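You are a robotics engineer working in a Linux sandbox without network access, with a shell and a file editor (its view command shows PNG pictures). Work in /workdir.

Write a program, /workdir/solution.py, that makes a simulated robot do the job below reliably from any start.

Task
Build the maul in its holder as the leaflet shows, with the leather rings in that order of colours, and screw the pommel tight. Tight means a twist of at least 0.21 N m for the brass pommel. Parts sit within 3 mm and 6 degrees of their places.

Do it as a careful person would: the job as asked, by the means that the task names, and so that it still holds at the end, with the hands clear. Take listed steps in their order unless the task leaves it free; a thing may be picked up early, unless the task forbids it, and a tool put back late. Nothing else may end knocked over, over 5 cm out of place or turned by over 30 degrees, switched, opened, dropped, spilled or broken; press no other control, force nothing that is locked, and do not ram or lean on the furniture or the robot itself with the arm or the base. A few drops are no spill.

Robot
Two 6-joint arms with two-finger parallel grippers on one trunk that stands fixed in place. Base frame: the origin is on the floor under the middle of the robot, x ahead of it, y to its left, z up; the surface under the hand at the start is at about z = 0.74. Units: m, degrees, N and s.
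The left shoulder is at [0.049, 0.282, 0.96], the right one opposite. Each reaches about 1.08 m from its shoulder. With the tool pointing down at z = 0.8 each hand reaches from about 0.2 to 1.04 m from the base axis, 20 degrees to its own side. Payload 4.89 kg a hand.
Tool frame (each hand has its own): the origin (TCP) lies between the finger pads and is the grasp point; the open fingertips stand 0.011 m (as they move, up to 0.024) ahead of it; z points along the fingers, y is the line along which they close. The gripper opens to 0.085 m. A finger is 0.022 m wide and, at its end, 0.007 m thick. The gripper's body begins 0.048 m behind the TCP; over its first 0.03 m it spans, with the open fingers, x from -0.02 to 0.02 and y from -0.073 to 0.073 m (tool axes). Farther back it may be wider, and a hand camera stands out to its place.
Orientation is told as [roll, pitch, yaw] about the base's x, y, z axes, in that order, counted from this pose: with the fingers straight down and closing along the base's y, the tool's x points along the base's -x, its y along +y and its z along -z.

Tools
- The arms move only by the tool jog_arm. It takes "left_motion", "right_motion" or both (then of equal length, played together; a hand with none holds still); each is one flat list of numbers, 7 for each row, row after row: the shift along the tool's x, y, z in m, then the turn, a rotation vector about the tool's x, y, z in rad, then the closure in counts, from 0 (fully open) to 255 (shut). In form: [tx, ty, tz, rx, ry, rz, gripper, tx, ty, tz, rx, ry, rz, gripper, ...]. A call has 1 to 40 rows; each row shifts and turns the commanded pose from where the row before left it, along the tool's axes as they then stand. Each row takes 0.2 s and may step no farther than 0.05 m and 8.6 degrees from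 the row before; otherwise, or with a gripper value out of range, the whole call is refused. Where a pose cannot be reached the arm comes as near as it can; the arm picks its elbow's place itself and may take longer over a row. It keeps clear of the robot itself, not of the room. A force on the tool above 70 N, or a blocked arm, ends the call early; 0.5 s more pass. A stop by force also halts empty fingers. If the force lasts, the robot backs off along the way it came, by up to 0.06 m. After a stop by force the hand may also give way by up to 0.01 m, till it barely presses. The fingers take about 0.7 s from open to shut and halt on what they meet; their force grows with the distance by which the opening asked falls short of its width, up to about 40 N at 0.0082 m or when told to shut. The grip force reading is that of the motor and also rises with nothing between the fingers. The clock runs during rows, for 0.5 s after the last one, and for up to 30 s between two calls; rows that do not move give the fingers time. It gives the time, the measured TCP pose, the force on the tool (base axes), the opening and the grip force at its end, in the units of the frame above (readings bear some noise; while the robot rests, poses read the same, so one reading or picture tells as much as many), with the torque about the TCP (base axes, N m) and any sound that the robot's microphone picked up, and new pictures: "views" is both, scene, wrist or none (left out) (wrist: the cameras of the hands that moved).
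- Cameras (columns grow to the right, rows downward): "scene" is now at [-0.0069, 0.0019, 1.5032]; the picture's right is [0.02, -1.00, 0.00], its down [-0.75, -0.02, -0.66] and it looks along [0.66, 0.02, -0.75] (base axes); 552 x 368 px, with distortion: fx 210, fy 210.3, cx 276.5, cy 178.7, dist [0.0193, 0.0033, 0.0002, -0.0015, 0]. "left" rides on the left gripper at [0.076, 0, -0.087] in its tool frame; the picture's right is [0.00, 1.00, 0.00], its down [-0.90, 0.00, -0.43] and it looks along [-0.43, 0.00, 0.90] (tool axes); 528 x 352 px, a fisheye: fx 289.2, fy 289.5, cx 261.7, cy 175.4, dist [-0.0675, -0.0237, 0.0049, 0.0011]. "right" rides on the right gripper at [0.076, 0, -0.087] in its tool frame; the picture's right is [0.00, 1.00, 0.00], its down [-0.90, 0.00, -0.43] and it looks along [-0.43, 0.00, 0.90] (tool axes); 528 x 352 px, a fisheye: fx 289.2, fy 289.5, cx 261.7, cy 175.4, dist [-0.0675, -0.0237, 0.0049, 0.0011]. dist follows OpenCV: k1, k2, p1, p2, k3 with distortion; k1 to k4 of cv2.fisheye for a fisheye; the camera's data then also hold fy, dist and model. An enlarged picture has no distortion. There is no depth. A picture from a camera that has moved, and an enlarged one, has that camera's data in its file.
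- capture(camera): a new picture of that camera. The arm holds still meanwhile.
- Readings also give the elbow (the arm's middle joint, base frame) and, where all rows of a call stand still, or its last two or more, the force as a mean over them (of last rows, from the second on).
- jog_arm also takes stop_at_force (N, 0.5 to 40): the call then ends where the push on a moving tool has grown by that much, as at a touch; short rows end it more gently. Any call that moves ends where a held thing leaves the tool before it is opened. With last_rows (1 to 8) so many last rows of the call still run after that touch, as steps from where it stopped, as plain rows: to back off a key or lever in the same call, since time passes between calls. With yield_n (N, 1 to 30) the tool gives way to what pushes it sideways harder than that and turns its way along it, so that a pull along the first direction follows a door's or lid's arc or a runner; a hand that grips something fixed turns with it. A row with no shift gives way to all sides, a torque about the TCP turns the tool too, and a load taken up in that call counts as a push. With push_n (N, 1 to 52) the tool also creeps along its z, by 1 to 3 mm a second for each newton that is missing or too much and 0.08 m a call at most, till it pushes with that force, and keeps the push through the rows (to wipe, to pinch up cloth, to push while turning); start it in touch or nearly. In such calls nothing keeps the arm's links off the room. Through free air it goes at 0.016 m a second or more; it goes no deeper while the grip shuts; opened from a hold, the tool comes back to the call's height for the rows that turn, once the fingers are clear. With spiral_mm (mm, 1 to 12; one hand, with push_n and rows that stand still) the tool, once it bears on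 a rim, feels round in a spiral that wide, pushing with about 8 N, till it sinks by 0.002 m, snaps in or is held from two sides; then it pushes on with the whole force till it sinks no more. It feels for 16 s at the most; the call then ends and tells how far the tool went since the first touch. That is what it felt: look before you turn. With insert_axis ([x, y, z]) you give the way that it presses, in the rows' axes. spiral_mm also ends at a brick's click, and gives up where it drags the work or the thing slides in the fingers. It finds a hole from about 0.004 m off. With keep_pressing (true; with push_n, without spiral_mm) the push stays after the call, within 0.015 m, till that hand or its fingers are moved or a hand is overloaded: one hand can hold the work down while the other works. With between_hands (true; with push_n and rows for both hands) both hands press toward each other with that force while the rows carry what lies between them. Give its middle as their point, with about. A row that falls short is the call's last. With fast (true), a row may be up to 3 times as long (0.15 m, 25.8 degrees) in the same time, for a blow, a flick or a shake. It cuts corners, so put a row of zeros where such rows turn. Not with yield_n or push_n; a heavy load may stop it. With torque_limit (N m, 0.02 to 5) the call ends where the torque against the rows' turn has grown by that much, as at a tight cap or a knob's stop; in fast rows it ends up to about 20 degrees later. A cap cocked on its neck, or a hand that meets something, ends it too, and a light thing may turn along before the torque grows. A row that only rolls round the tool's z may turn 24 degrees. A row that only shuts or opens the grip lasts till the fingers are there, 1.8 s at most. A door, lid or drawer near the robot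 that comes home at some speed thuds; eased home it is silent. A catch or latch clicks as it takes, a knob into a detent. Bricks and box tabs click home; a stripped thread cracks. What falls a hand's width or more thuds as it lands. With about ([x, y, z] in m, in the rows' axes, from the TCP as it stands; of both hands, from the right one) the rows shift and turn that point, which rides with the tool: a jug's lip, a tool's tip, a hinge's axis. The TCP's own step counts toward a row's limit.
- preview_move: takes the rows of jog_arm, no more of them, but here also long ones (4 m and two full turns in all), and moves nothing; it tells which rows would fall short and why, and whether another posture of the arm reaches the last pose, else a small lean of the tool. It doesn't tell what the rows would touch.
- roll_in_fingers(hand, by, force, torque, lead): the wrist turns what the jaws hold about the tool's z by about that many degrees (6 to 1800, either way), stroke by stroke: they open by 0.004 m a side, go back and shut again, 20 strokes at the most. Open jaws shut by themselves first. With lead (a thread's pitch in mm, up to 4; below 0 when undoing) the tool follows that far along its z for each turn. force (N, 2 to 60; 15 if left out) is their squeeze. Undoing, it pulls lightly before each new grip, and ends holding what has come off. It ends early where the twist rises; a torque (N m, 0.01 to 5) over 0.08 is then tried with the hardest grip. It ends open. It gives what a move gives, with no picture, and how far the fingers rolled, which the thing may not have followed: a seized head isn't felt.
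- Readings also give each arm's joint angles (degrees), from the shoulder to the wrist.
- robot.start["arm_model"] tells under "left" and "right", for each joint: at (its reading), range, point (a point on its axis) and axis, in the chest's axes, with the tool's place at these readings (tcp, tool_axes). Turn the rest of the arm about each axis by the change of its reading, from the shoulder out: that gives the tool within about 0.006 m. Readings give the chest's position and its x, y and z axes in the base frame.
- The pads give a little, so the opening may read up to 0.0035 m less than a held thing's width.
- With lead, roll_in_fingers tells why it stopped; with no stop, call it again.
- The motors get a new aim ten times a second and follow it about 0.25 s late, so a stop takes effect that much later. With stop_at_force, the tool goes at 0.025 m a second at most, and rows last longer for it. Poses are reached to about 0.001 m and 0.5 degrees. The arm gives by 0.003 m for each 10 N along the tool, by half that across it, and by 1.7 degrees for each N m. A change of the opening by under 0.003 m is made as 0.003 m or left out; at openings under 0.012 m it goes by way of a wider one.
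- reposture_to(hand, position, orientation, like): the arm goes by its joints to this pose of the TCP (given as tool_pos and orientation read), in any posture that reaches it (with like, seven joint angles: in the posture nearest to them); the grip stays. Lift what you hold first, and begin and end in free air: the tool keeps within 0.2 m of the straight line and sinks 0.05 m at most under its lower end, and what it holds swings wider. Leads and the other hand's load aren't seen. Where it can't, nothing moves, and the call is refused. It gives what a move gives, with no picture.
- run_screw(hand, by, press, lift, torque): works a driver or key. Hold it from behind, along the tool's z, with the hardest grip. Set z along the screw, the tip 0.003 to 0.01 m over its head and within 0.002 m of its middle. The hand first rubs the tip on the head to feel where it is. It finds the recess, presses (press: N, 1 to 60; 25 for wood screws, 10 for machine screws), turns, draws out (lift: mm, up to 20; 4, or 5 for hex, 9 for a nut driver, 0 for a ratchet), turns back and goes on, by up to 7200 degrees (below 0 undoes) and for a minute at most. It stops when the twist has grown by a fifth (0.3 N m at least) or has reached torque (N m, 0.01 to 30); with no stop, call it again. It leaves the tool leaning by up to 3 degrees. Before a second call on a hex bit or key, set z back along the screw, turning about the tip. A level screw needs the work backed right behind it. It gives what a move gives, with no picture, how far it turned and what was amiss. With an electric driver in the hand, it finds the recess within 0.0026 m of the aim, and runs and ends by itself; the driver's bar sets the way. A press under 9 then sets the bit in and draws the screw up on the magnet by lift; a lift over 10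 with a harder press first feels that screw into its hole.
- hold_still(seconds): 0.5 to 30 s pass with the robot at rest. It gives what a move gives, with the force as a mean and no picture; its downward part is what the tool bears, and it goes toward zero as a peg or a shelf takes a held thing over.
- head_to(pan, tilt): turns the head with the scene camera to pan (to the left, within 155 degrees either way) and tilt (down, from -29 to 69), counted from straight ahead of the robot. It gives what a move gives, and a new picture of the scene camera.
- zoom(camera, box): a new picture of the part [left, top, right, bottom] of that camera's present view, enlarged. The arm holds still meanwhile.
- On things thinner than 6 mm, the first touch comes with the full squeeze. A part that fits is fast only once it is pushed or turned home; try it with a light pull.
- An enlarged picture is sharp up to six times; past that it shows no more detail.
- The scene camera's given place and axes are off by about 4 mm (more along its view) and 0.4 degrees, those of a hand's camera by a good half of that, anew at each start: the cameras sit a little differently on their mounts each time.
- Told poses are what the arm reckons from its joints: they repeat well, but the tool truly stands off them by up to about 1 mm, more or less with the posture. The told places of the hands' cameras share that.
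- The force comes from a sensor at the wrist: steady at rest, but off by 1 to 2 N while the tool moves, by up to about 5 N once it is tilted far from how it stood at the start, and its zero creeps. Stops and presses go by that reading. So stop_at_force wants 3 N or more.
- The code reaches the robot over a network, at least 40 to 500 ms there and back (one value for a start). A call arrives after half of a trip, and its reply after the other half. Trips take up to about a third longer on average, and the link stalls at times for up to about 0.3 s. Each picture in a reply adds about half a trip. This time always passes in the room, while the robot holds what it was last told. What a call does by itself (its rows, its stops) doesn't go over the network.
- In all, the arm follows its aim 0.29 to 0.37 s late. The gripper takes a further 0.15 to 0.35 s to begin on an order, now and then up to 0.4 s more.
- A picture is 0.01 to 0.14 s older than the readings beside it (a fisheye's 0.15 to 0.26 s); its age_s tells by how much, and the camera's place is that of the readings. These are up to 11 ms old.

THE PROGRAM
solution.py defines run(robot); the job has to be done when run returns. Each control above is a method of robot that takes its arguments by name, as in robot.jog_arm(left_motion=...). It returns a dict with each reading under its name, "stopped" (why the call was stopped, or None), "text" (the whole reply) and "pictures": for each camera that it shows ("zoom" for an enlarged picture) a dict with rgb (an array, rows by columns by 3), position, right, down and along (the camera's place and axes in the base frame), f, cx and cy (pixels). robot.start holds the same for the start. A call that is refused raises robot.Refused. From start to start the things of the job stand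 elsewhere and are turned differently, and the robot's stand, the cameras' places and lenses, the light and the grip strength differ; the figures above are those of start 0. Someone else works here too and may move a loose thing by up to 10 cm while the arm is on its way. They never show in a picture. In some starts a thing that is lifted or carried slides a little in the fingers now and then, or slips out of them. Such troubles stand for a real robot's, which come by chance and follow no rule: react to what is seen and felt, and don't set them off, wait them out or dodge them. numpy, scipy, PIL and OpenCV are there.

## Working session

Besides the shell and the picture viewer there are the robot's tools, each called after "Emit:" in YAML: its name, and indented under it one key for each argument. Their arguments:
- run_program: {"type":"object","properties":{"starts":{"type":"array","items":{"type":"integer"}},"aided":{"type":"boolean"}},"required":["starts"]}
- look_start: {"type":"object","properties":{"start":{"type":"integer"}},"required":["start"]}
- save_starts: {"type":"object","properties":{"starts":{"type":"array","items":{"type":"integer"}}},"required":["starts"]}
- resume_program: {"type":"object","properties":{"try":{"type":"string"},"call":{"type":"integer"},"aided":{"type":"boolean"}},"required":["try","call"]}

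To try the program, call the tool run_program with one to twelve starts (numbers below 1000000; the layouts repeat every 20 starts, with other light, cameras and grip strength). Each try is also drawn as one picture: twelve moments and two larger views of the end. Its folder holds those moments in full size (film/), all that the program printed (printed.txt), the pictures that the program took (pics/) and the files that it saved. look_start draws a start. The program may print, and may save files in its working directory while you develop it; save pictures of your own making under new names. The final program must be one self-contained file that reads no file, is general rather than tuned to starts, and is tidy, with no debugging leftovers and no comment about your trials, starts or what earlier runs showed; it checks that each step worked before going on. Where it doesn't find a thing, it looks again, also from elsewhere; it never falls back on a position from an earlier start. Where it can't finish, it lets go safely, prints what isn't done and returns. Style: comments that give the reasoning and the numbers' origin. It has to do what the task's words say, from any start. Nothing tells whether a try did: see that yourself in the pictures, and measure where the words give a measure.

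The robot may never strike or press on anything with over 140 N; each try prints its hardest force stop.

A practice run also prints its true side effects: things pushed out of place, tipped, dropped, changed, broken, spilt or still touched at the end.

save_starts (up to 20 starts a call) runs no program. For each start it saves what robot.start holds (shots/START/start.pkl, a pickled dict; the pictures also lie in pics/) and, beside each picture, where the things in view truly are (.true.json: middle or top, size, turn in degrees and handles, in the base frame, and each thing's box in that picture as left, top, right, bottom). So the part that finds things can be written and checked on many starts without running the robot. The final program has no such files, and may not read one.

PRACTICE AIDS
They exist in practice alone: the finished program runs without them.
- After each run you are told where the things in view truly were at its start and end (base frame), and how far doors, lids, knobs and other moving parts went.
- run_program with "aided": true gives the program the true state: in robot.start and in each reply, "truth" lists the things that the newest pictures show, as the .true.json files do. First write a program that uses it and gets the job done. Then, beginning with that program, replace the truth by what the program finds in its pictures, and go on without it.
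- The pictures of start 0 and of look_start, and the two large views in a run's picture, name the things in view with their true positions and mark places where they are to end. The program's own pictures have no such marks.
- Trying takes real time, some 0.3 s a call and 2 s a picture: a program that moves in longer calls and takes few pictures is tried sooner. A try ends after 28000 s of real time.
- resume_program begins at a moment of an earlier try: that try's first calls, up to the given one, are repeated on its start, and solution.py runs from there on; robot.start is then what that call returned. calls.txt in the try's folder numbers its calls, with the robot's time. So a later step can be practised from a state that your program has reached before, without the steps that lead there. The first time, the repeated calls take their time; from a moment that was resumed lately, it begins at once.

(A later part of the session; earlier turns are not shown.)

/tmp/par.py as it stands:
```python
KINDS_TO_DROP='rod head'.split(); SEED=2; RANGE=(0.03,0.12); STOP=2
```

Emit:
run_program:
  starts: [3,6,9,10,1,5]
  aided: true

```text
start 3: the program crashed; ended at 36 s after 23 calls; force stops 0; side effects: none; picture: runs/029_start3/film.png
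truly, at the start (base frame, m): core rod middle [0.354, -0.226, 0.84], turned -106.0 degrees; maul head middle [0.656, -0.096, 0.771], turned 32.0 degrees; brass ferrule middle [0.751, -0.222, 0.746], turned -53.0 degrees; leather ring middle [0.679, -0.264, 0.745], turned -54.0 degrees; leather ring middle [0.721, 0.029, 0.745], turned 180.0 degrees; leather ring middle [0.656, 0.173, 0.745], turned -169.0 degrees; leather ring middle [0.468, 0.029, 0.745], turned -6.0 degrees; leather ring middle [0.566, -0.18, 0.745], turned 165.0 degrees; leather ring middle [0.42, 0.165, 0.745], turned -7.0 degrees; leather ring middle [0.477, -0.074, 0.745], turned 49.0 degrees; leather ring middle [0.482, 0.167, 0.745], turned -139.0 degrees; leather ring middle [0.691, 0.108, 0.745], turned 45.0 degrees; brass pommel middle [0.737, -0.083, 0.752], turned 153.0 degrees; pony jaw middle [0.508, -0.389, 0.831], turned -90.0 degrees; pony jaw middle [0.43, -0.389, 0.831], turned -90.0 degrees; spacer block middle [0.352, -0.395, 0.793], turned -90.0 degrees
truly, at the end (base frame, m): core rod middle [0.354, -0.226, 0.84], turned -106.0 degrees; maul head middle [0.656, -0.096, 0.771], turned 32.0 degrees; brass ferrule middle [0.751, -0.222, 0.746], turned -53.0 degrees; leather ring middle [0.679, -0.264, 0.745], turned -54.0 degrees; leather ring middle [0.721, 0.029, 0.745], turned 180.0 degrees; leather ring middle [0.656, 0.173, 0.745], turned -169.0 degrees; leather ring middle [0.468, 0.029, 0.745], turned -6.0 degrees; leather ring middle [0.566, -0.18, 0.745], turned 165.0 degrees; leather ring middle [0.42, 0.165, 0.745], turned -7.0 degrees; leather ring middle [0.477, -0.074, 0.745], turned 49.0 degrees; leather ring middle [0.482, 0.167, 0.745], turned -139.0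 degrees; leather ring middle [0.691, 0.108, 0.745], turned 45.0 degrees; brass pommel middle [0.737, -0.083, 0.752], turned 153.0 degrees; pony jaw middle [0.43, -0.389, 0.831], turned -90.0 degrees; spacer block middle [0.352, -0.395, 0.793], turned -90.0 degrees; pony jaw middle [0.508, -0.389, 0.831], turned -90.0 degrees
Traceback (most recent call last):
  File "solution.py", line 1581, in run
    try: _run3(robot)
         ~~~~~^^^^^^^
  File "solution.py", line 1532, in run
    try: _run(robot)
         ~~~~^^^^^^^
  File "solution.py", line 1466, in run
    job.build()
    ~~~~~~~~~^^
  File "solution.py", line 1454, in build
    self.add(kind, attempt)
    ~~~~~~~~^^^^^^^^^^^^^^^
  File "solution.py", line 1577, in _add2
    return _add(self,*a)
  File "solution.py", line 1414, in add
    arm = self.fetch(kind)
  File "solution.py", line 1207, in fetch
    arm = self.take(kind)
  File "solution.py", line 1526, in g
    return f(self,*a,**k)
  File "solution.py", line 1168, in take
    seen = self.measure(arm, part, anyhow=True)
  File "solution.py", line 1125, in measure
    seen = fitted(view, part, reach, arm.fingers())
  File "solution.py", line 683, in fitted
    fit = locate(view, SHAPE[part.kind], part.place, part.axes, [(X, reach), (Y, reach), *depth], turns, hidden)
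  File "solution.py", line 1502, in locate
    with open('fits.pkl','ab') as f: pickle.dump((_N[0],n,v,dict(shape.__dict__),place,axes,shifts,turns,list(hidden),dict(fit.__dict__)),f)
                                     ~~~~~~~~~~~^^^^^^^^^^^^^^^^^^^^^^^^^^^^^^^^^^^^^^^^^^^^^^^^^^^^^^^^^^^^^^^^^^^^^^^^^^^^^^^^^^^^^^^^^^^^
_pickle.PicklingError: Can't pickle <class '<run_path>.Shape'>: import of module '<run_path>' failed

start 6: the program crashed; ended at 36 s after 21 calls; force stops 0; side effects: none; picture: runs/029_start6/film.png
truly, at the start (base frame, m): core rod middle [0.71, -0.041, 0.84], turned 43.0 degrees; maul head middle [0.448, 0.078, 0.771], turned -137.0 degrees; brass ferrule middle [0.496, -0.021, 0.746], turned -123.0 degrees; leather ring middle [0.467, -0.098, 0.745], turned -142.0 degrees; leather ring middle [0.57, 0.192, 0.745], turned 46.0 degrees; leather ring middle [0.442, -0.199, 0.745], turned -84.0 degrees; leather ring middle [0.632, 0.251, 0.745], turned 78.0 degrees; leather ring middle [0.735, -0.248, 0.745], turned -27.0 degrees; leather ring middle [0.695, 0.11, 0.745], turned 172.0 degrees; leather ring middle [0.605, -0.115, 0.745], turned 132.0 degrees; leather ring middle [0.507, -0.236, 0.745], turned -112.0 degrees; leather ring middle [0.47, 0.234, 0.745], turned 37.0 degrees; brass pommel middle [0.696, -0.12, 0.752], turned -46.0 degrees; silver concho middle [0.655, 0.332, 0.762], turned 90.0 degrees; leather rosette middle [0.655, 0.394, 0.759], turned -90.0 degrees; pony jaw middle [0.508, -0.389, 0.831], turned -90.0 degrees
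truly, at the end (base frame, m): core rod middle [0.71, -0.041, 0.84], turned 43.0 degrees; maul head middle [0.448, 0.078, 0.771], turned -137.0 degrees; brass ferrule middle [0.496, -0.021, 0.746], turned -123.0 degrees; leather ring middle [0.467, -0.098, 0.745], turned -142.0 degrees; leather ring middle [0.57, 0.192, 0.745], turned 46.0 degrees; leather ring middle [0.442, -0.199, 0.745], turned -84.0 degrees; leather ring middle [0.632, 0.251, 0.745], turned 78.0 degrees; leather ring middle [0.735, -0.248, 0.745], turned -27.0 degrees; leather ring middle [0.695, 0.11, 0.745], turned 172.0 degrees; leather ring middle [0.605, -0.115, 0.745], turned 132.0 degrees; leather ring middle [0.507, -0.236, 0.745], turned -112.0 degrees; leather ring middle [0.47, 0.234, 0.745], turned 37.0 degrees; brass pommel middle [0.696, -0.12, 0.752], turned -46.0 degrees; maul leaflet middle [0.874, 0.003, 0.873], turned -91.0 degrees; dome stud middle [0.655, 0.45, 0.762], turned 90.0 degrees; leather rosette middle [0.655, 0.394, 0.759], turned -90.0 degrees
Traceback (most recent call last):
  File "solution.py", line 1581, in run
    try: _run3(robot)
         ~~~~~^^^^^^^
  File "solution.py", line 1532, in run
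    try: _run(robot)
         ~~~~^^^^^^^
  File "solution.py", line 1466, in run
    job.build()
    ~~~~~~~~~^^
  File "solution.py", line 1454, in build
    self.add(kind, attempt)
    ~~~~~~~~^^^^^^^^^^^^^^^
  File "solution.py", line 1577, in _add2
    return _add(self,*a)
  File "solution.py", line 1414, in add
    arm = self.fetch(kind)
  File "solution.py", line 1207, in fetch
    arm = self.take(kind)
  File "solution.py", line 1526, in g
    return f(self,*a,**k)
  File "solution.py", line 1168, in take
    seen = self.measure(arm, part, anyhow=True)
  File "solution.py", line 1125, in measure
    seen = fitted(view, part, reach, arm.fingers())
  File "solution.py", line 683, in fitted
    fit = locate(view, SHAPE[part.kind], part.place, part.axes, [(X, reach), (Y, reach), *depth], turns, hidden)
  File "solution.py", line 1502, in locate
    with open('fits.pkl','ab') as f: pickle.dump((_N[0],n,v,dict(shape.__dict__),place,axes,shifts,turns,list(hidden),dict(fit.__dict__)),f)
                                     ~~~~~~~~~~~^^^^^^^^^^^^^^^^^^^^^^^^^^^^^^^^^^^^^^^^^^^^^^^^^^^^^^^^^^^^^^^^^^^^^^^^^^^^^^^^^^^^^^^^^^^^
_pickle.PicklingError: Can't pickle <class '<run_path>.Shape'>: import of module '<run_path>' failed

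start 9: the program crashed; ended at 30 s after 21 calls; force stops 0; side effects: none; picture: runs/029_start9/film.png
truly, at the start (base frame, m): core rod middle [0.633, -0.146, 0.84], turned 51.0 degrees; maul head middle [0.553, 0.173, 0.771], turned 177.0 degrees; brass ferrule middle [0.557, -0.083, 0.746], turned 44.0 degrees; leather ring middle [0.469, -0.029, 0.745], turned -130.0 degrees; leather ring middle [0.498, 0.241, 0.745], turned -10.0 degrees; leather ring middle [0.507, -0.162, 0.745], turned -148.0 degrees; leather ring middle [0.337, 0.151, 0.745], turned 177.0 degrees; leather ring middle [0.427, 0.035, 0.745], turned -139.0 degrees; leather ring middle [0.665, 0.195, 0.745], turned 11.0 degrees; leather ring middle [0.679, 0.124, 0.745], turned 40.0 degrees; leather ring middle [0.45, 0.146, 0.745], turned -170.0 degrees; leather ring middle [0.377, 0.239, 0.745], turned 120.0 degrees; brass pommel middle [0.34, -0.096, 0.752], turned -72.0 degrees; pony jaw middle [0.508, -0.389, 0.831], turned -90.0 degrees; pony jaw middle [0.43, -0.389, 0.831], turned -90.0 degrees; silver concho middle [0.655, 0.332, 0.762], turned 90.0 degrees
truly, at the end (base frame, m): core rod middle [0.633, -0.146, 0.84], turned 51.0 degrees; maul head middle [0.553, 0.173, 0.771], turned 177.0 degrees; brass ferrule middle [0.557, -0.083, 0.746], turned 44.0 degrees; leather ring middle [0.469, -0.029, 0.745], turned -130.0 degrees; leather ring middle [0.498, 0.241, 0.745], turned -10.0 degrees; leather ring middle [0.507, -0.162, 0.745], turned -148.0 degrees; leather ring middle [0.337, 0.151, 0.745], turned 177.0 degrees; leather ring middle [0.427, 0.035, 0.745], turned -139.0 degrees; leather ring middle [0.665, 0.195, 0.745], turned 11.0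 degrees; leather ring middle [0.679, 0.124, 0.745], turned 40.0 degrees; leather ring middle [0.45, 0.146, 0.745], turned -170.0 degrees; leather ring middle [0.377, 0.239, 0.745], turned 120.0 degrees; brass pommel middle [0.34, -0.096, 0.752], turned -72.0 degrees; pony jaw middle [0.508, -0.389, 0.831], turned -90.0 degrees; maul leaflet middle [0.855, 0.017, 0.873], turned -92.0 degrees; pony jaw middle [0.43, -0.389, 0.831], turned -90.0 degrees
Traceback (most recent call last):
  File "solution.py", line 1581, in run
    try: _run3(robot)
         ~~~~~^^^^^^^
  File "solution.py", line 1532, in run
    try: _run(robot)
         ~~~~^^^^^^^
  File "solution.py", line 1466, in run
    job.build()
    ~~~~~~~~~^^
  File "solution.py", line 1454, in build
    self.add(kind, attempt)
    ~~~~~~~~^^^^^^^^^^^^^^^
  File "solution.py", line 1577, in _add2
    return _add(self,*a)
  File "solution.py", line 1414, in add
    arm = self.fetch(kind)
  File "solution.py", line 1207, in fetch
    arm = self.take(kind)
  File "solution.py", line 1526, in g
    return f(self,*a,**k)
  File "solution.py", line 1168, in take
    seen = self.measure(arm, part, anyhow=True)
  File "solution.py", line 1125, in measure
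    seen = fitted(view, part, reach, arm.fingers())
  File "solution.py", line 683, in fitted
    fit = locate(view, SHAPE[part.kind], part.place, part.axes, [(X, reach), (Y, reach), *depth], turns, hidden)
  File "solution.py", line 1502, in locate
    with open('fits.pkl','ab') as f: pickle.dump((_N[0],n,v,dict(shape.__dict__),place,axes,shifts,turns,list(hidden),dict(fit.__dict__)),f)
                                     ~~~~~~~~~~~^^^^^^^^^^^^^^^^^^^^^^^^^^^^^^^^^^^^^^^^^^^^^^^^^^^^^^^^^^^^^^^^^^^^^^^^^^^^^^^^^^^^^^^^^^^^
_pickle.PicklingError: Can't pickle <class '<run_path>.Shape'>: import of module '<run_path>' failed

start 10: the program crashed; ended at 34 s after 23 calls; force stops 0; side effects: none; picture: runs/029_start10/film.png
truly, at the start (base frame, m): core rod middle [0.697, -0.114, 0.84], turned 105.0 degrees; maul head middle [0.617, 0.295, 0.771], turned -142.0 degrees; brass ferrule middle [0.48, -0.189, 0.746], turned 80.0 degrees; leather ring middle [0.515, -0.034, 0.745], turned -43.0 degrees; leather ring middle [0.554, -0.136, 0.745], turned 65.0 degrees; leather ring middle [0.666, 0.18, 0.745], turned -125.0 degrees; leather ring middle [0.556, 0.172, 0.745], turned 8.0 degrees; leather ring middle [0.373, -0.014, 0.745], turned 65.0 degrees; leather ring middle [0.471, 0.233, 0.745], turned -3.0 degrees; leather ring middle [0.385, -0.091, 0.745], turned 170.0 degrees; leather ring middle [0.476, 0.088, 0.745], turned -151.0 degrees; leather ring middle [0.717, 0.043, 0.745], turned -138.0 degrees; brass pommel middle [0.403, -0.148, 0.752], turned 159.0 degrees; pony jaw middle [0.508, -0.339, 0.831], turned -90.0 degrees; pony jaw middle [0.43, -0.339, 0.831], turned -90.0 degrees; jaw rack middle [0.43, -0.345, 0.752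], turned -90.0 degrees
truly, at the end (base frame, m): core rod middle [0.697, -0.114, 0.84], turned 105.0 degrees; maul head middle [0.617, 0.295, 0.771], turned -142.0 degrees; brass ferrule middle [0.48, -0.189, 0.746], turned 80.0 degrees; leather ring middle [0.515, -0.034, 0.745], turned -43.0 degrees; leather ring middle [0.554, -0.136, 0.745], turned 65.0 degrees; leather ring middle [0.666, 0.18, 0.745], turned -125.0 degrees; leather ring middle [0.556, 0.172, 0.745], turned 8.0 degrees; leather ring middle [0.373, -0.014, 0.745], turned 65.0 degrees; leather ring middle [0.471, 0.233, 0.745], turned -3.0 degrees; leather ring middle [0.385, -0.091, 0.745], turned 170.0 degrees; leather ring middle [0.476, 0.088, 0.745], turned -151.0 degrees; leather ring middle [0.717, 0.043, 0.745], turned -138.0 degrees; brass pommel middle [0.403, -0.148, 0.752], turned 159.0 degrees; maul leaflet middle [0.876, 0.033, 0.873], turned -91.0 degrees; pony jaw middle [0.508, -0.339, 0.831], turned -90.0 degrees; pony jaw middle [0.43, -0.339, 0.831], turned -90.0 degrees
Traceback (most recent call last):
  File "solution.py", line 1581, in run
    try: _run3(robot)
         ~~~~~^^^^^^^
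  File "solution.py", line 1532, in run
    try: _run(robot)
         ~~~~^^^^^^^
  File "solution.py", line 1466, in run
    job.build()
    ~~~~~~~~~^^
  File "solution.py", line 1454, in build
    self.add(kind, attempt)
    ~~~~~~~~^^^^^^^^^^^^^^^
  File "solution.py", line 1577, in _add2
    return _add(self,*a)
  File "solution.py", line 1414, in add
    arm = self.fetch(kind)
  File "solution.py", line 1207, in fetch
    arm = self.take(kind)
  File "solution.py", line 1526, in g
    return f(self,*a,**k)
  File "solution.py", line 1168, in take
    seen = self.measure(arm, part, anyhow=True)
  File "solution.py", line 1125, in measure
    seen = fitted(view, part, reach, arm.fingers())
  File "solution.py", line 683, in fitted
    fit = locate(view, SHAPE[part.kind], part.place, part.axes, [(X, reach), (Y, reach), *depth], turns, hidden)
  File "solution.py", line 1502, in locate
    with open('fits.pkl','ab') as f: pickle.dump((_N[0],n,v,dict(shape.__dict__),place,axes,shifts,turns,list(hidden),dict(fit.__dict__)),f)
                                     ~~~~~~~~~~~^^^^^^^^^^^^^^^^^^^^^^^^^^^^^^^^^^^^^^^^^^^^^^^^^^^^^^^^^^^^^^^^^^^^^^^^^^^^^^^^^^^^^^^^^^^^
_pickle.PicklingError: Can't pickle <class '<run_path>.Shape'>: import of module '<run_path>' failed

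start 1: the program crashed; ended at 38 s after 21 calls; force stops 0; side effects: none; picture: runs/029_start1/film.png
truly, at the start (base frame, m): core rod middle [0.414, 0.009, 0.84], turned 80.0 degrees; maul head middle [0.743, 0.034, 0.771], turned -123.0 degrees; brass ferrule middle [0.532, 0.152, 0.746], turned 37.0 degrees; leather ring middle [0.686, -0.124, 0.745], turned -115.0 degrees; leather ring middle [0.56, -0.093, 0.745], turned 101.0 degrees; leather ring middle [0.574, 0.275, 0.745], turned -178.0 degrees; leather ring middle [0.715, 0.359, 0.745], turned -32.0 degrees; leather ring middle [0.564, 0.01, 0.745], turned 112.0 degrees; leather ring middle [0.433, 0.197, 0.745], turned 143.0 degrees; leather ring middle [0.491, -0.096, 0.745], turned -158.0 degrees; leather ring middle [0.66, 0.288, 0.745], turned 100.0 degrees; leather ring middle [0.766, 0.29, 0.745], turned -102.0 degrees; brass pommel middle [0.625, -0.016, 0.752], turned 1.0 degrees; pony jaw middle [0.558, -0.289, 0.831], turned -90.0 degrees; pony jaw middle [0.48, -0.289, 0.831], turned -90.0 degrees; silver concho middle [0.705, 0.432, 0.762], turned 90.0 degrees
truly, at the end (base frame, m): core rod middle [0.414, 0.009, 0.84], turned 80.0 degrees; maul head middle [0.743, 0.034, 0.771], turned -123.0 degrees; brass ferrule middle [0.532, 0.152, 0.746], turned 37.0 degrees; leather ring middle [0.686, -0.124, 0.745], turned -115.0 degrees; leather ring middle [0.56, -0.093, 0.745], turned 101.0 degrees; leather ring middle [0.574, 0.275, 0.745], turned -178.0 degrees; leather ring middle [0.715, 0.359, 0.745], turned -32.0 degrees; leather ring middle [0.564, 0.01, 0.745], turned 112.0 degrees; leather ring middle [0.433, 0.197, 0.745], turned 143.0 degrees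; leather ring middle [0.491, -0.096, 0.745], turned -158.0 degrees; leather ring middle [0.66, 0.288, 0.745], turned 100.0 degrees; leather ring middle [0.766, 0.29, 0.745], turned -102.0 degrees; brass pommel middle [0.625, -0.016, 0.752], turned 1.0 degrees; pony jaw middle [0.558, -0.289, 0.831], turned -90.0 degrees; pony jaw middle [0.48, -0.289, 0.831], turned -90.0 degrees; spacer block middle [0.402, -0.295, 0.793], turned -90.0 degrees
Traceback (most recent call last):
  File "solution.py", line 1581, in run
    try: _run3(robot)
         ~~~~~^^^^^^^
  File "solution.py", line 1532, in run
    try: _run(robot)
         ~~~~^^^^^^^
  File "solution.py", line 1466, in run
    job.build()
    ~~~~~~~~~^^
  File "solution.py", line 1454, in build
    self.add(kind, attempt)
    ~~~~~~~~^^^^^^^^^^^^^^^
  File "solution.py", line 1577, in _add2
    return _add(self,*a)
  File "solution.py", line 1414, in add
    arm = self.fetch(kind)
  File "solution.py", line 1207, in fetch
    arm = self.take(kind)
  File "solution.py", line 1526, in g
    return f(self,*a,**k)
  File "solution.py", line 1168, in take
    seen = self.measure(arm, part, anyhow=True)
  File "solution.py", line 1125, in measure
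    seen = fitted(view, part, reach, arm.fingers())
  File "solution.py", line 683, in fitted
    fit = locate(view, SHAPE[part.kind], part.place, part.axes, [(X, reach), (Y, reach), *depth], turns, hidden)
  File "solution.py", line 1502, in locate
    with open('fits.pkl','ab') as f: pickle.dump((_N[0],n,v,dict(shape.__dict__),place,axes,shifts,turns,list(hidden),dict(fit.__dict__)),f)
                                     ~~~~~~~~~~~^^^^^^^^^^^^^^^^^^^^^^^^^^^^^^^^^^^^^^^^^^^^^^^^^^^^^^^^^^^^^^^^^^^^^^^^^^^^^^^^^^^^^^^^^^^^
_pickle.PicklingError: Can't pickle <class '<run_path>.Shape'>: import of module '<run_path>' failed

start 5: the program crashed; ended at 59 s after 30 calls; force stops 0; side effects: none; picture: runs/029_start5/film.png
truly, at the start (base frame, m): core rod middle [0.457, -0.082, 0.84], turned -151.0 degrees; maul head middle [0.365, 0.201, 0.771], turned 30.0 degrees; brass ferrule middle [0.721, -0.164, 0.746], turned -128.0 degrees; leather ring middle [0.722, 0.037, 0.745], turned -18.0 degrees; leather ring middle [0.694, 0.103, 0.745], turned 121.0 degrees; leather ring middle [0.439, 0.012, 0.745], turned 11.0 degrees; leather ring middle [0.582, 0.273, 0.745], turned 13.0 degrees; leather ring middle [0.721, -0.247, 0.745], turned -119.0 degrees; leather ring middle [0.616, 0.146, 0.745], turned 160.0 degrees; leather ring middle [0.491, -0.161, 0.745], turned -69.0 degrees; leather ring middle [0.626, -0.216, 0.745], turned 61.0 degrees; leather ring middle [0.554, -0.113, 0.745], turned -15.0 degrees; brass pommel middle [0.494, 0.004, 0.752], turned 11.0 degrees; pony jaw middle [0.508, -0.389, 0.831], turned -90.0 degrees; pony jaw middle [0.43, -0.389, 0.831], turned -90.0 degrees; jaw rack middle [0.43, -0.395, 0.752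], turned -90.0 degrees
truly, at the end (base frame, m): core rod middle [0.457, -0.082, 0.84], turned -151.0 degrees; maul head middle [0.365, 0.201, 0.771], turned 30.0 degrees; brass ferrule middle [0.721, -0.164, 0.746], turned -128.0 degrees; leather ring middle [0.722, 0.037, 0.745], turned -18.0 degrees; leather ring middle [0.694, 0.103, 0.745], turned 121.0 degrees; leather ring middle [0.439, 0.012, 0.745], turned 11.0 degrees; leather ring middle [0.582, 0.273, 0.745], turned 13.0 degrees; leather ring middle [0.721, -0.247, 0.745], turned -119.0 degrees; leather ring middle [0.616, 0.146, 0.745], turned 160.0 degrees; leather ring middle [0.491, -0.161, 0.745], turned -69.0 degrees; leather ring middle [0.626, -0.216, 0.745], turned 61.0 degrees; leather ring middle [0.554, -0.113, 0.745], turned -15.0 degrees; brass pommel middle [0.494, 0.004, 0.752], turned 11.0 degrees; pony jaw middle [0.43, -0.389, 0.831], turned -90.0 degrees; pony jaw middle [0.508, -0.389, 0.831], turned -90.0 degrees; spacer block middle [0.352, -0.395, 0.793], turned -90.0 degrees
Traceback (most recent call last):
  File "solution.py", line 1581, in run
    try: _run3(robot)
         ~~~~~^^^^^^^
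  File "solution.py", line 1532, in run
    try: _run(robot)
         ~~~~^^^^^^^
  File "solution.py", line 1466, in run
    job.build()
    ~~~~~~~~~^^
  File "solution.py", line 1454, in build
    self.add(kind, attempt)
    ~~~~~~~~^^^^^^^^^^^^^^^
  File "solution.py", line 1577, in _add2
    return _add(self,*a)
  File "solution.py", line 1414, in add
    arm = self.fetch(kind)
  File "solution.py", line 1207, in fetch
    arm = self.take(kind)
  File "solution.py", line 1526, in g
    return f(self,*a,**k)
  File "solution.py", line 1168, in take
    seen = self.measure(arm, part, anyhow=True)
  File "solution.py", line 1125, in measure
    seen = fitted(view, part, reach, arm.fingers())
  File "solution.py", line 683, in fitted
    fit = locate(view, SHAPE[part.kind], part.place, part.axes, [(X, reach), (Y, reach), *depth], turns, hidden)
  File "solution.py", line 1502, in locate
    with open('fits.pkl','ab') as f: pickle.dump((_N[0],n,v,dict(shape.__dict__),place,axes,shifts,turns,list(hidden),dict(fit.__dict__)),f)
                                     ~~~~~~~~~~~^^^^^^^^^^^^^^^^^^^^^^^^^^^^^^^^^^^^^^^^^^^^^^^^^^^^^^^^^^^^^^^^^^^^^^^^^^^^^^^^^^^^^^^^^^^^
_pickle.PicklingError: Can't pickle <class '<run_path>.Shape'>: import of module '<run_path>' failed
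```

```bash
cd /workdir && cat dev/dbg.py && cat dev/mkdrop.sh && cat mk.sh && wc -l src/*.py
```

```text
# ======== development only ========
import pickle, os, time, builtins, traceback
np.set_printoptions(precision=2, suppress=True, linewidth=200)
def log(*a):
    with open('log.txt','a') as f: builtins.print(*a,file=f)
def print(*a):
    builtins.print(*a); log('>>',*a)
_locate = locate; _N=[0]; _QUIET=[False]
def _name(shape):
    for k,v in SHAPE.items():
        if v is shape: return k
    return 'pads' if shape.body is None else 'other'
def overlay(view, shape, fit, hidden, place=None, axes=None):
    im=np.ascontiguousarray(view.rgb[...,::-1]).copy()
    for p,a,col in ((place,axes,(255,0,255)),(fit.place,fit.axes,(0,255,0))):
        if p is None: continue
        pts,_=edge_points(view,shape,p,a,hidden)
        for u in view.project(p+pts@a.T)[::(4 if col[0] else 1)]: cv2.circle(im,tuple(int(round(x*8)) for x in u),7,col,-1,shift=3)
    return im
def locate(view, shape, place, axes, shifts, turns=(), hidden=()):
    fit=_locate(view, shape, place, axes, shifts, turns, hidden)
    if not _QUIET[0]:
        _N[0]+=1; n=_name(shape)
        log(f'   fit{_N[0]:03d} {n} sup {fit.support:.2f} at',fit.place*1000,'d',(fit.place-place)*1000,'rot',Rotation.from_matrix(fit.axes@axes.T).as_rotvec(degrees=True))
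        cv2.imwrite(f'fit{_N[0]:03d}_{n}.jpg',overlay(view,shape,fit,hidden,place,axes),[cv2.IMWRITE_JPEG_QUALITY,85])
        v=dict(view.__dict__); v.pop('image'); v['rgb']=cv2.imencode('.png',v['rgb'])[1]
        with open('fits.pkl','ab') as f: pickle.dump((_N[0],n,v,dict(shape.__dict__),place,axes,shifts,turns,list(hidden),dict(fit.__dict__)),f)
    return fit
_sightings=sightings
def sightings(view,*a,**k):
    _QUIET[0]=True
    try: r=_sightings(view,*a,**k)
    finally: _QUIET[0]=False
    log('   seen',' '.join(f'{p.kind}({p.place[0]*1000:.0f},{p.place[1]*1000:.0f}){p.support:.2f}' for p in r))
    return r
_call=Link.call; _C=[0]
def _logged(self, tool, **kw):
    r=_call(self, tool, **kw); _C[0]+=1
    if tool not in('zoom','capture'):
        h='left' if 'left_motion' in kw or kw.get('hand')=='left' else 'right'
        extra={k:v for k,v in kw.items() if 'motion' not in k}
        known=('time_s','left','right','chest','head pan','truth')
        more=[l for l in r['text'].split('\n') if not l.startswith(known) and l!=r['stopped']]
        log(f"#{_C[0]} {r.get('time_s')} {tool[:4]} {h[0]}",np.array(r[h+'_tool_pos'])*1000,r[h+'_orientation'],'F',r.get(h+'_mean force',r[h+'_wrist_force']),'T',r[h+'_ft_torque'],'w',r[h+'_grip_width'],r[h+'_finger_force'],extra or '',(r['stopped'] or '').split('; the commanded')[0].replace('the force on the tool changed by as much as was asked','FORCE'),more or '')
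    return r
Link.call=_logged
def _wrap(cls,name):
    f=getattr(cls,name)
    def g(self,*a,**k):
        log(f'-- {name}',*[getattr(x,'name',None) or getattr(x,'kind',None) or x for x in a if isinstance(x,(str,Arm,Part))])
        return f(self,*a,**k)
    setattr(cls,name,g)
for _n in ('survey','find_holder','take','set_down','set_rod','thread','is_on_rod','run_down','tighten','retake_pommel'):
    if hasattr(Job,_n): _wrap(Job,_n)
_run=run
def run(robot):
    try: _run(robot)
    except Exception:
        log(traceback.format_exc()); raise
#!/bin/sh
# kinds seed lo hi
echo "KINDS_TO_DROP='$1'.split(); SEED=$2; RANGE=($3,$4); STOP=${5:-99}" > /tmp/par.py
/workdir/mk.sh dev/dbg.py /tmp/par.py dev/drop.py
#!/bin/sh
cd /workdir; cat src/[a-z]_*.py "$@" > solution.py; python3 -c "import ast;ast.parse(open('/workdir/solution.py').read())"
   88 src/a_head.py
  127 src/b_shapes.py
  178 src/c_vision.py
  263 src/d_arm.py
  155 src/e_survey.py
  163 src/f_plan.py
  501 src/g_job.py
 1475 total
```

```bash
cd /workdir && cat src/a_head.py src/b_shapes.py src/c_vision.py
```

```text
"""Build the stacked leather maul in its holder and screw the pommel tight.

The head camera finds the parts and whatever stands around them. A hand camera then measures
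each part before it is gripped. The fits are close (0.4 mm a side), so each part is lined up by
comparing it with the rod, or the rod with the socket, within the same picture: errors of the
cameras' and the arms' told places cancel that way. Parts are led down to their seats, not dropped.

Lengths are in m and angles in degrees. A hand's pose is [x, y, z, yaw, tilt]; at a positive tilt
the fingers lean towards the yaw's direction and the camera hangs underneath.
"""
import functools
import itertools
from dataclasses import dataclass, replace

import cv2
import numpy as np
from scipy import ndimage
from scipy.optimize import least_squares
from scipy.spatial.transform import Rotation

# ---- The kit, measured in close-up pictures ----------------------------------------------------
TABLE = 0.74                                  # from the robot's data
PLATE_SIDE, PLATE_HEIGHT = 0.110, 0.012       # the holder's wooden plate
SOCKET_WIDTH, SOCKET_DEPTH, SOCKET_FLATS = 0.072, 0.011, 0.0368
FOOT_FLATS, FOOT_HEIGHT = 0.036, 0.0125       # the rod's hexagonal brass foot
ROD_WIDTH, ROD_LENGTH, BORE = 0.010, 0.199, 0.0108
PITCH = 1.5                                   # mm, of the M10 thread
RING_HEIGHT = 0.011
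SIZE = {                                      # width, height
    "rod": (0.0416, ROD_LENGTH), "head": (0.054, 0.062), "ferrule": (0.039, 0.012),
    "black": (0.031, RING_HEIGHT), "brown": (0.034, RING_HEIGHT), "red": (0.036, RING_HEIGHT),
    "blue": (0.037, RING_HEIGHT), "pommel": (0.032, 0.024)}
# The leaflet's steps, from the bottom up.
ORDER = ["rod", "head", "ferrule", "black", "brown", "brown", "red", "blue", "red", "brown", "brown", "black",
         "pommel"]

RINGS = ("black", "brown", "red", "blue")
ONE_WAY_UP = ("rod", "pommel")                # the others are alike at both ends
NAME = {kind: kind + " ring" * (kind in RINGS) for kind in ORDER}
# Colours as logarithms against the bare table: brightness, red over green, green over blue.
COLOUR = {"black": (-1.45, 0.03, -0.02), "brown": (-1.05, 0.46, 0.33), "red": (-1.05, 1.05, 0.08),
          "blue": (-0.85, -0.45, -0.47), "head": (0.16, 0.0, 0.03), "holder": (-1.0, -0.03, -0.05),
          "ferrule": (-0.5, 0.22, 0.75), "rod": (-0.5, 0.21, 0.72), "pommel": (-0.35, 0.17, 0.56)}

X, Y, Z = np.eye(3)


class Trouble(Exception):
    """A step did not work out; the caller may try it again."""


SETBACKS = (Trouble, ValueError, cv2.error)       # the last two: a fit to a picture that shows something else


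def turn(axis, degrees):
    return Rotation.from_rotvec(np.radians(degrees) * np.asarray(axis, float)).as_matrix()


def unit(v):
    return v / (np.linalg.norm(v, axis=-1, keepdims=True) + 1e-12)


def span(a, b):
    """Distance of two places as seen from above."""
    return float(np.hypot(a[0] - b[0], a[1] - b[1]))


def tool_axes(yaw, tilt, roll=0.0):
    return turn(Z, yaw) @ turn(Y, -tilt) @ turn(X, roll) @ np.diag([-1.0, 1.0, -1.0])


def heading(yaw):
    return turn(Z, yaw)[:, 0]


def yaw_of(direction):
    return float(np.degrees(np.arctan2(direction[1], direction[0])))


def raised(pose, by):
    return pose + [0, 0, by, 0, 0]


def fingertip(width):
    """How far the tips stand ahead of the TCP: they swing on links of 57 mm, 11 mm ahead when open."""
    return np.sqrt(0.05715 ** 2 - (width / 2 - 0.0056) ** 2) - 0.0327


# ---- Shapes: what a thing's edges are, about the middle of its underside -------------------------
def circle(width, z, n=48):
    a = np.linspace(0, 2 * np.pi, n + 1)
    return np.stack([width / 2 * np.cos(a), width / 2 * np.sin(a), np.full(n + 1, z)], 1)


def hexagon(flats, z):
    return circle(flats * 2 / np.sqrt(3), z, 6) @ turn(Z, 30).T


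def lathe(*profile):
    return np.vstack([circle(width, z) for width, z in profile])


def block(xs, ys, zs):
    return np.array(list(itertools.product(xs, ys, zs)), float)


@dataclass
class Shape:
    body: np.ndarray = None      # points whose hull gives the outline
    lines: tuple = ()            # further edges, on its end faces
    hollow: np.ndarray = None    # points whose hull holds no usable edges
    cut: bool = False            # whether the thing goes on below the body's lowest points
    stem: "Shape" = None         # a second body that stands on the first


def bored(kind, chamfer=0.0, less=0.0):
    width, height = SIZE[kind][0] - less, SIZE[kind][1]
    face = width - 2 * chamfer
    return Shape(lathe((face, 0), (width, chamfer), (width, height - chamfer), (face, height)),
                 tuple(circle(across, z) for across in (BORE, face) for z in (0, height)))


SHAPE = {kind: bored(kind, less=0.0004) for kind in RINGS}        # blur eats that much of a dark thing's width
SHAPE["head"] = bored("head", 0.0025)
SHAPE["ferrule"] = bored("ferrule", 0.001)
SHAPE["pommel"] = Shape(lathe((0.029, 0), (0.0317, 0.0015), (0.0317, 0.016), (0.028, 0.0205), (0.020, 0.0232),
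                              (0.008, 0.024)), (circle(BORE, 0), circle(0.029, 0)))
FOOT = Shape(np.vstack([hexagon(FOOT_FLATS, 0), hexagon(FOOT_FLATS, FOOT_HEIGHT)]),
             (hexagon(FOOT_FLATS, FOOT_HEIGHT),), hollow=lathe((0.015, FOOT_HEIGHT), (0.022, ROD_LENGTH)))
SHAPE["rod"] = replace(FOOT, stem=Shape(lathe((ROD_WIDTH, FOOT_HEIGHT), (ROD_WIDTH, ROD_LENGTH)), cut=True))
SHAPE["holder"] = Shape(lathe((SOCKET_WIDTH, 0), (SOCKET_WIDTH, SOCKET_DEPTH)),      # the socket on its plate
                        (hexagon(SOCKET_FLATS, SOCKET_DEPTH),))


def rod_end(length):
    """So much of the rod's chamfered end, about the middle of its tip."""
    return Shape(lathe((0.008, 0), (0.0098, -0.001), (0.0098, -length)), (circle(0.008, 0),), cut=True)


def pad_edges(width):
    """The edges of the finger pads that a hand's own camera sees against the room (tool axes).

    A pad is 22 mm wide and 6.5 mm thick, and its corners are rounded by 5 mm.
    """
    tip, lines = fingertip(width), []
    for side in (1, -1):
        inner, outer = side * width / 2, side * (width / 2 + 0.0065)
        lines += [[[0.005, inner, tip], [-0.005, inner, tip]],
                  [[-0.011, inner, tip - 0.007], [-0.011, inner, tip - 0.030]],
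                  [[0.0101, inner + side * 0.001, tip - 0.0022], [0.0101, outer - side * 0.0005, tip - 0.0022]],
                  [[0.011, outer, tip - 0.0055], [0.011, outer, tip - 0.009]]]
    return Shape(lines=tuple(np.array(line) for line in lines))


def grip_width(kind):
    return ROD_WIDTH if kind == "rod" else SIZE[kind][0]


PLUMB = np.cos(np.radians(8))     # closing pads straighten a part that leans less than this


@dataclass(eq=False)
class Part:
    kind: str
    place: np.ndarray            # the middle of its underside
    axes: np.ndarray
    support: float = 1.0

    @property
    def upright(self):
        return self.axes[2, 2] > PLUMB

    @property
    def on_end(self):
        return abs(self.axes[2, 2]) > PLUMB

    @property
    def middle(self):
        """The middle of its bulk; of the rod, that of the foot."""
        return self.place + self.axes[:, 2] * self.cylinders()[0][2] / 2

    @property
    def lowest(self):
        return np.vstack(self.solids())[:, 2].min()

    def resting(self, spot, level=TABLE):
        """The part in the same attitude, with its middle over a spot and its lowest point at a level."""
        return replace(self, place=self.place + [*(spot - self.middle)[:2], level - self.lowest])

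    def settled(self):
        """The part standing exactly on end if it nearly does; one that is alike at both ends then counts as upright."""
        if not self.on_end:
            return self
        flipped = self.kind in ONE_WAY_UP and not self.upright
        axes = turn(Z, yaw_of(self.axes[:, 0])) @ turn(X, 180 * flipped)
        return replace(self, axes=axes, place=self.middle - axes[:, 2] * self.cylinders()[0][2] / 2)

    def cylinders(self):
        """Width, bottom and top of the cylinders that enclose it."""
        if self.kind == "holder":
            return [(PLATE_SIDE * np.sqrt(2), -PLATE_HEIGHT, 0), (SOCKET_WIDTH, 0, SOCKET_DEPTH)]
        if self.kind == "rod":
            return [(SIZE["rod"][0], 0, FOOT_HEIGHT), (ROD_WIDTH, 0, ROD_LENGTH)]
        return [(SIZE[self.kind][0], 0, SIZE[self.kind][1])]

    def solids(self, margin=0.0):
        return [self.place + lathe((width + 2 * margin, low - margin), (width + 2 * margin, top + margin)) @ self.axes.T
                for width, low, top in self.cylinders()]

    def distance(self, points):
        x, y, z = ((points - self.place) @ self.axes).T
        return np.min([np.hypot(np.maximum(np.hypot(x, y) - width / 2, 0), z - np.clip(z, low, top))
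                       for width, low, top in self.cylinders()], axis=0)


# ---- Measuring in pictures ----------------------------------------------------------------------
class View:
    """A picture with its camera; `axes` holds right, down and along as rows."""

    def __init__(self, picture):
        self.rgb, self.position = picture["rgb"], np.array(picture["position"], float)
        u, _, v = np.linalg.svd([picture["right"], picture["down"], picture["along"]])
        self.axes = u @ v
        self.focal = np.array([picture["f"], picture.get("fy", picture["f"])])
        self.centre = np.array([picture["cx"], picture["cy"]])
        self.size = np.array(self.rgb.shape[1::-1])
        self.fisheye, self.dist = picture.get("model") == "fisheye", picture.get("dist")
        # Scaled by the bright parts, so that one threshold for edges suits any light.
        self.image = self.rgb.astype(np.float32) / np.float32(np.percentile(self.rgb, 85) + 10)

    def project(self, points):
        q = (points - self.position) @ self.axes.T
        flat = q[..., :2] / np.maximum(q[..., 2:], 1e-3)
        if self.dist is not None:
            r = np.linalg.norm(flat, axis=-1, keepdims=True) + 1e-9
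            t = np.arctan(r) if self.fisheye else r
            flat = flat * t * (1 + self.dist[0] * t ** 2 + self.dist[1] * t ** 4) / r
        return self.centre + self.focal * flat

    def shows(self, pixels, margin=3):
        return np.all((pixels >= margin) & (pixels <= self.size - 1 - margin), axis=-1)

    def pixel_size(self, point):
        return float(max((point - self.position) @ self.axes[2], 0.01) / self.focal[0])

    def across(self, point):
        """The level direction that lies across the line of sight to a point."""
        return unit(np.cross(Z, point - self.position))

    def colours(self):
        """The picture in the terms of COLOUR; most of what lies round the middle is bare table."""
        smooth = cv2.GaussianBlur(self.rgb.astype(np.float32), (0, 0), 1.0) + 4
        pixels = smooth[::4, ::4].reshape(-1, 3)
        light = pixels.sum(1)
        white = np.median(pixels[light >= np.percentile(light, 35)], axis=0)
        return np.log(smooth / white) @ np.float32([[1 / 3, 1, 0], [1 / 3, -1, 1], [1 / 3, 0, -1]])

    def cover(self, solids, margin=0):
        """Mask of the pixels that these convex solids (each a set of points) take up."""
        mask = np.zeros(self.rgb.shape[:2], np.uint8)
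        for solid in solids:
            hull = cv2.convexHull(np.clip(self.project(solid), -1e4, 1e4).round().astype(np.int32))
            cv2.fillConvexPoly(mask, hull, 1)
            if margin:
                cv2.polylines(mask, [hull], True, 1, 2 * margin)
        return mask > 0


def sample(image, pixels):
    """The image's values at these pixels; they are folded into rows, as OpenCV limits a map's sides."""
    count = pixels.size // 2
    folded = np.resize(pixels.astype(np.float32), (count // 1024 + 1, 1024, 2))
    values = cv2.remap(image, folded, None, cv2.INTER_LINEAR, borderMode=cv2.BORDER_REPLICATE)
    return values.reshape(-1, *image.shape[2:])[:count].reshape(pixels.shape[:-1] + image.shape[2:])


def edge_points(view, shape, place, axes, hidden):
    """Points on the shape's visible edges, in its own axes, and the edges' normals in the picture."""
    lines = []
    if shape.body is not None:
        hull = cv2.convexHull(view.project(place + shape.body @ axes.T).astype(np.float32), returnPoints=False)
        lines.append(shape.body[np.append(hull, hull[0])])
    eye = (view.position - place) @ axes[:, 2]
    for line in shape.lines:       # an end face shows only from beyond that end
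        if shape.body is None or (eye - line[0, 2]) * np.sign(line[0, 2] - shape.body[:, 2].mean()) > 0.005:
            lines.append(line)
    drawn = [view.project(place + line @ axes.T) for line in lines]
    lengths = [np.append(0, np.cumsum(np.linalg.norm(np.diff(d, axis=0), axis=1))) for d in drawn]
    spacing = sum(length[-1] for length in lengths) / 200
    points, normals = [], []
    for line, pixels, length in zip(lines, drawn, lengths):
        at = np.arange(spacing / 2, length[-1], spacing)
        piece = np.searchsorted(length, at) - 1
        points.append(np.stack([np.interp(at, length, line[:, k]) for k in range(3)], 1))
        normals.append(unit(pixels[piece + 1] - pixels[piece])[:, ::-1] * [1, -1])
    points, normals = np.vstack(points), np.vstack(normals)
    pixels = view.project(place + points @ axes.T)
    keep = view.shows(pixels)
    if shape.cut:
        keep &= points[:, 2] > shape.body[:, 2].min() + 0.0005
    solids = list(hidden) + ([] if shape.hollow is None else [place + shape.hollow @ axes.T])
    column, row = pixels[keep].round().astype(int).T
    keep[keep] = ~view.cover(solids, 2)[row, column]
    if shape.stem:
        more_points, more_normals = edge_points(view, shape.stem, place, axes, hidden)
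        return np.vstack([points[keep], more_points]), np.vstack([normals[keep], more_normals])
    return points[keep], normals[keep]


def nearest_edges(smooth, pixels, normals, reach):
    """For each pixel the clearest step in colour along its normal: how far off, and how clear (0 to 1)."""
    offsets = np.arange(-reach - 1.5, reach + 1.6, 0.5)
    beside = normals[:, None, None, ::-1] * [1, -1] * np.arange(-2, 3)[:, None]
    profile = sample(smooth, pixels[:, None, None] + normals[:, None, None] * offsets[:, None, None] + beside).mean(2)
    slope = np.linalg.norm(profile[:, 3:] - profile[:, :-3], axis=2) / 1.5
    offsets = offsets[2:-2][:slope.shape[1] - 2] + 0.25
    before, here, after = slope[:, :-2], slope[:, 1:-1], slope[:, 2:]
    peaks = (here > before) & (here >= after)
    best = np.argmax(peaks * here * np.exp(-(offsets / reach) ** 2), 1)
    before, here, after, found = (a[np.arange(len(best)), best] for a in (before, here, after, peaks))
    between = 0.25 * (before - after) / np.minimum(before - 2 * here + after, -1e-9)
    # Grain gives slopes up to about 0.01 a pixel; a real edge has 0.04 or more.
    return offsets[best] + found * between, found * np.clip((here - 0.008) / 0.03, 0, 1)


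@dataclass
class Fit:
    place: np.ndarray
    axes: np.ndarray
    support: float       # the share of the shape's visible edges that the picture bears out


def locate(view, shape, place, axes, shifts, turns=(), hidden=()):
    """Fit a shape to the edges in a picture, beginning at a guessed place and attitude.

    `shifts` and `turns` list (direction, how far the guess may be off). The first two shifts and
    the first turn are searched on a grid; then all are refined by robust least squares.
    """
    reach = np.array([r for _, r in [*shifts, *turns]], float)
    shift_axes = np.array([a for a, _ in shifts])
    turn_axes = np.array([a for a, _ in turns]).reshape(-1, 3)

    def posed(x):
        x = x * reach
        return place + x[:len(shifts)] @ shift_axes, turn(x[len(shifts):] @ turn_axes, 1) @ axes

    def drawn(x, points):
        p, a = posed(x)
        return view.project(p + points @ a.T)

    pixel = view.pixel_size(place)
    step = max(1.5, reach[:2].max() / pixel / 22)
    blurred = cv2.GaussianBlur(view.image, (0, 0), 0.7 * step)
    slopes = [cv2.Sobel(blurred, cv2.CV_32F, *d) * np.float32(step / 8) for d in ((1, 0), (0, 1))]
    ticks = [np.linspace(-1, 1, 2 * int(np.ceil(r / pixel / step)) + 1) for r in reach[:2]]
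    grid = np.array(list(itertools.product(*ticks)))
    sweep = 0
    if turns:
        outline = np.vstack(shape.lines) if shape.body is None else (shape.stem or shape).body
        lever = np.linalg.norm(outline, axis=1).mean()
        sweep = min(8, int(np.radians(reach[len(shifts)]) * lever / pixel / step / 2))
    x, best = np.zeros(len(reach)), -1.0
    for share in np.arange(-sweep, sweep + 1) / max(sweep, 1):
        trial = np.zeros(len(reach))
        trial[len(shifts):len(shifts) + 1] = share
        p, a = posed(trial)
        points, normals = (v[::2] for v in edge_points(view, shape, p, a, hidden))
        if len(points) < 8:
            continue
        pixels = view.project(p + ((grid * reach[:2]) @ shift_axes[:2])[:, None] + points @ a.T)
        along = sum(sample(s, pixels) * n[:, None] for s, n in zip(slopes, normals.T))
        # The square root lets many faint edges count for more than a few strong ones of other things.
        score = (np.sqrt(np.minimum(np.linalg.norm(along, axis=2), 0.25)) * view.shows(pixels)).mean(1)
        if score.max() > best:
            best, trial[:2] = score.max(), grid[score.argmax()]
            x = trial
    smooth = cv2.GaussianBlur(view.image, (0, 0), 0.9)
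    for search in (2 * step + 2, step + 2, 3, 2.5):
        points, normals = edge_points(view, shape, *posed(x), hidden)
        if len(points) < 16:
            return Fit(place, axes, 0.0)
        pixels = drawn(x, points)
        offsets, clear = nearest_edges(smooth, pixels, normals, np.ceil(search))

        def misfit(x):
            return np.sum((drawn(x, points) - pixels) * normals, 1) - offsets

        x = least_squares(lambda x: np.append(clear * misfit(x), 2 * x), x, loss="soft_l1",
                          f_scale=max(0.5, search / 8), max_nfev=20).x
    close = np.abs(misfit(x)) < max(1.2, 0.00025 / pixel)
    return Fit(*posed(x), float(np.mean(close * (clear > 0.2))))
```

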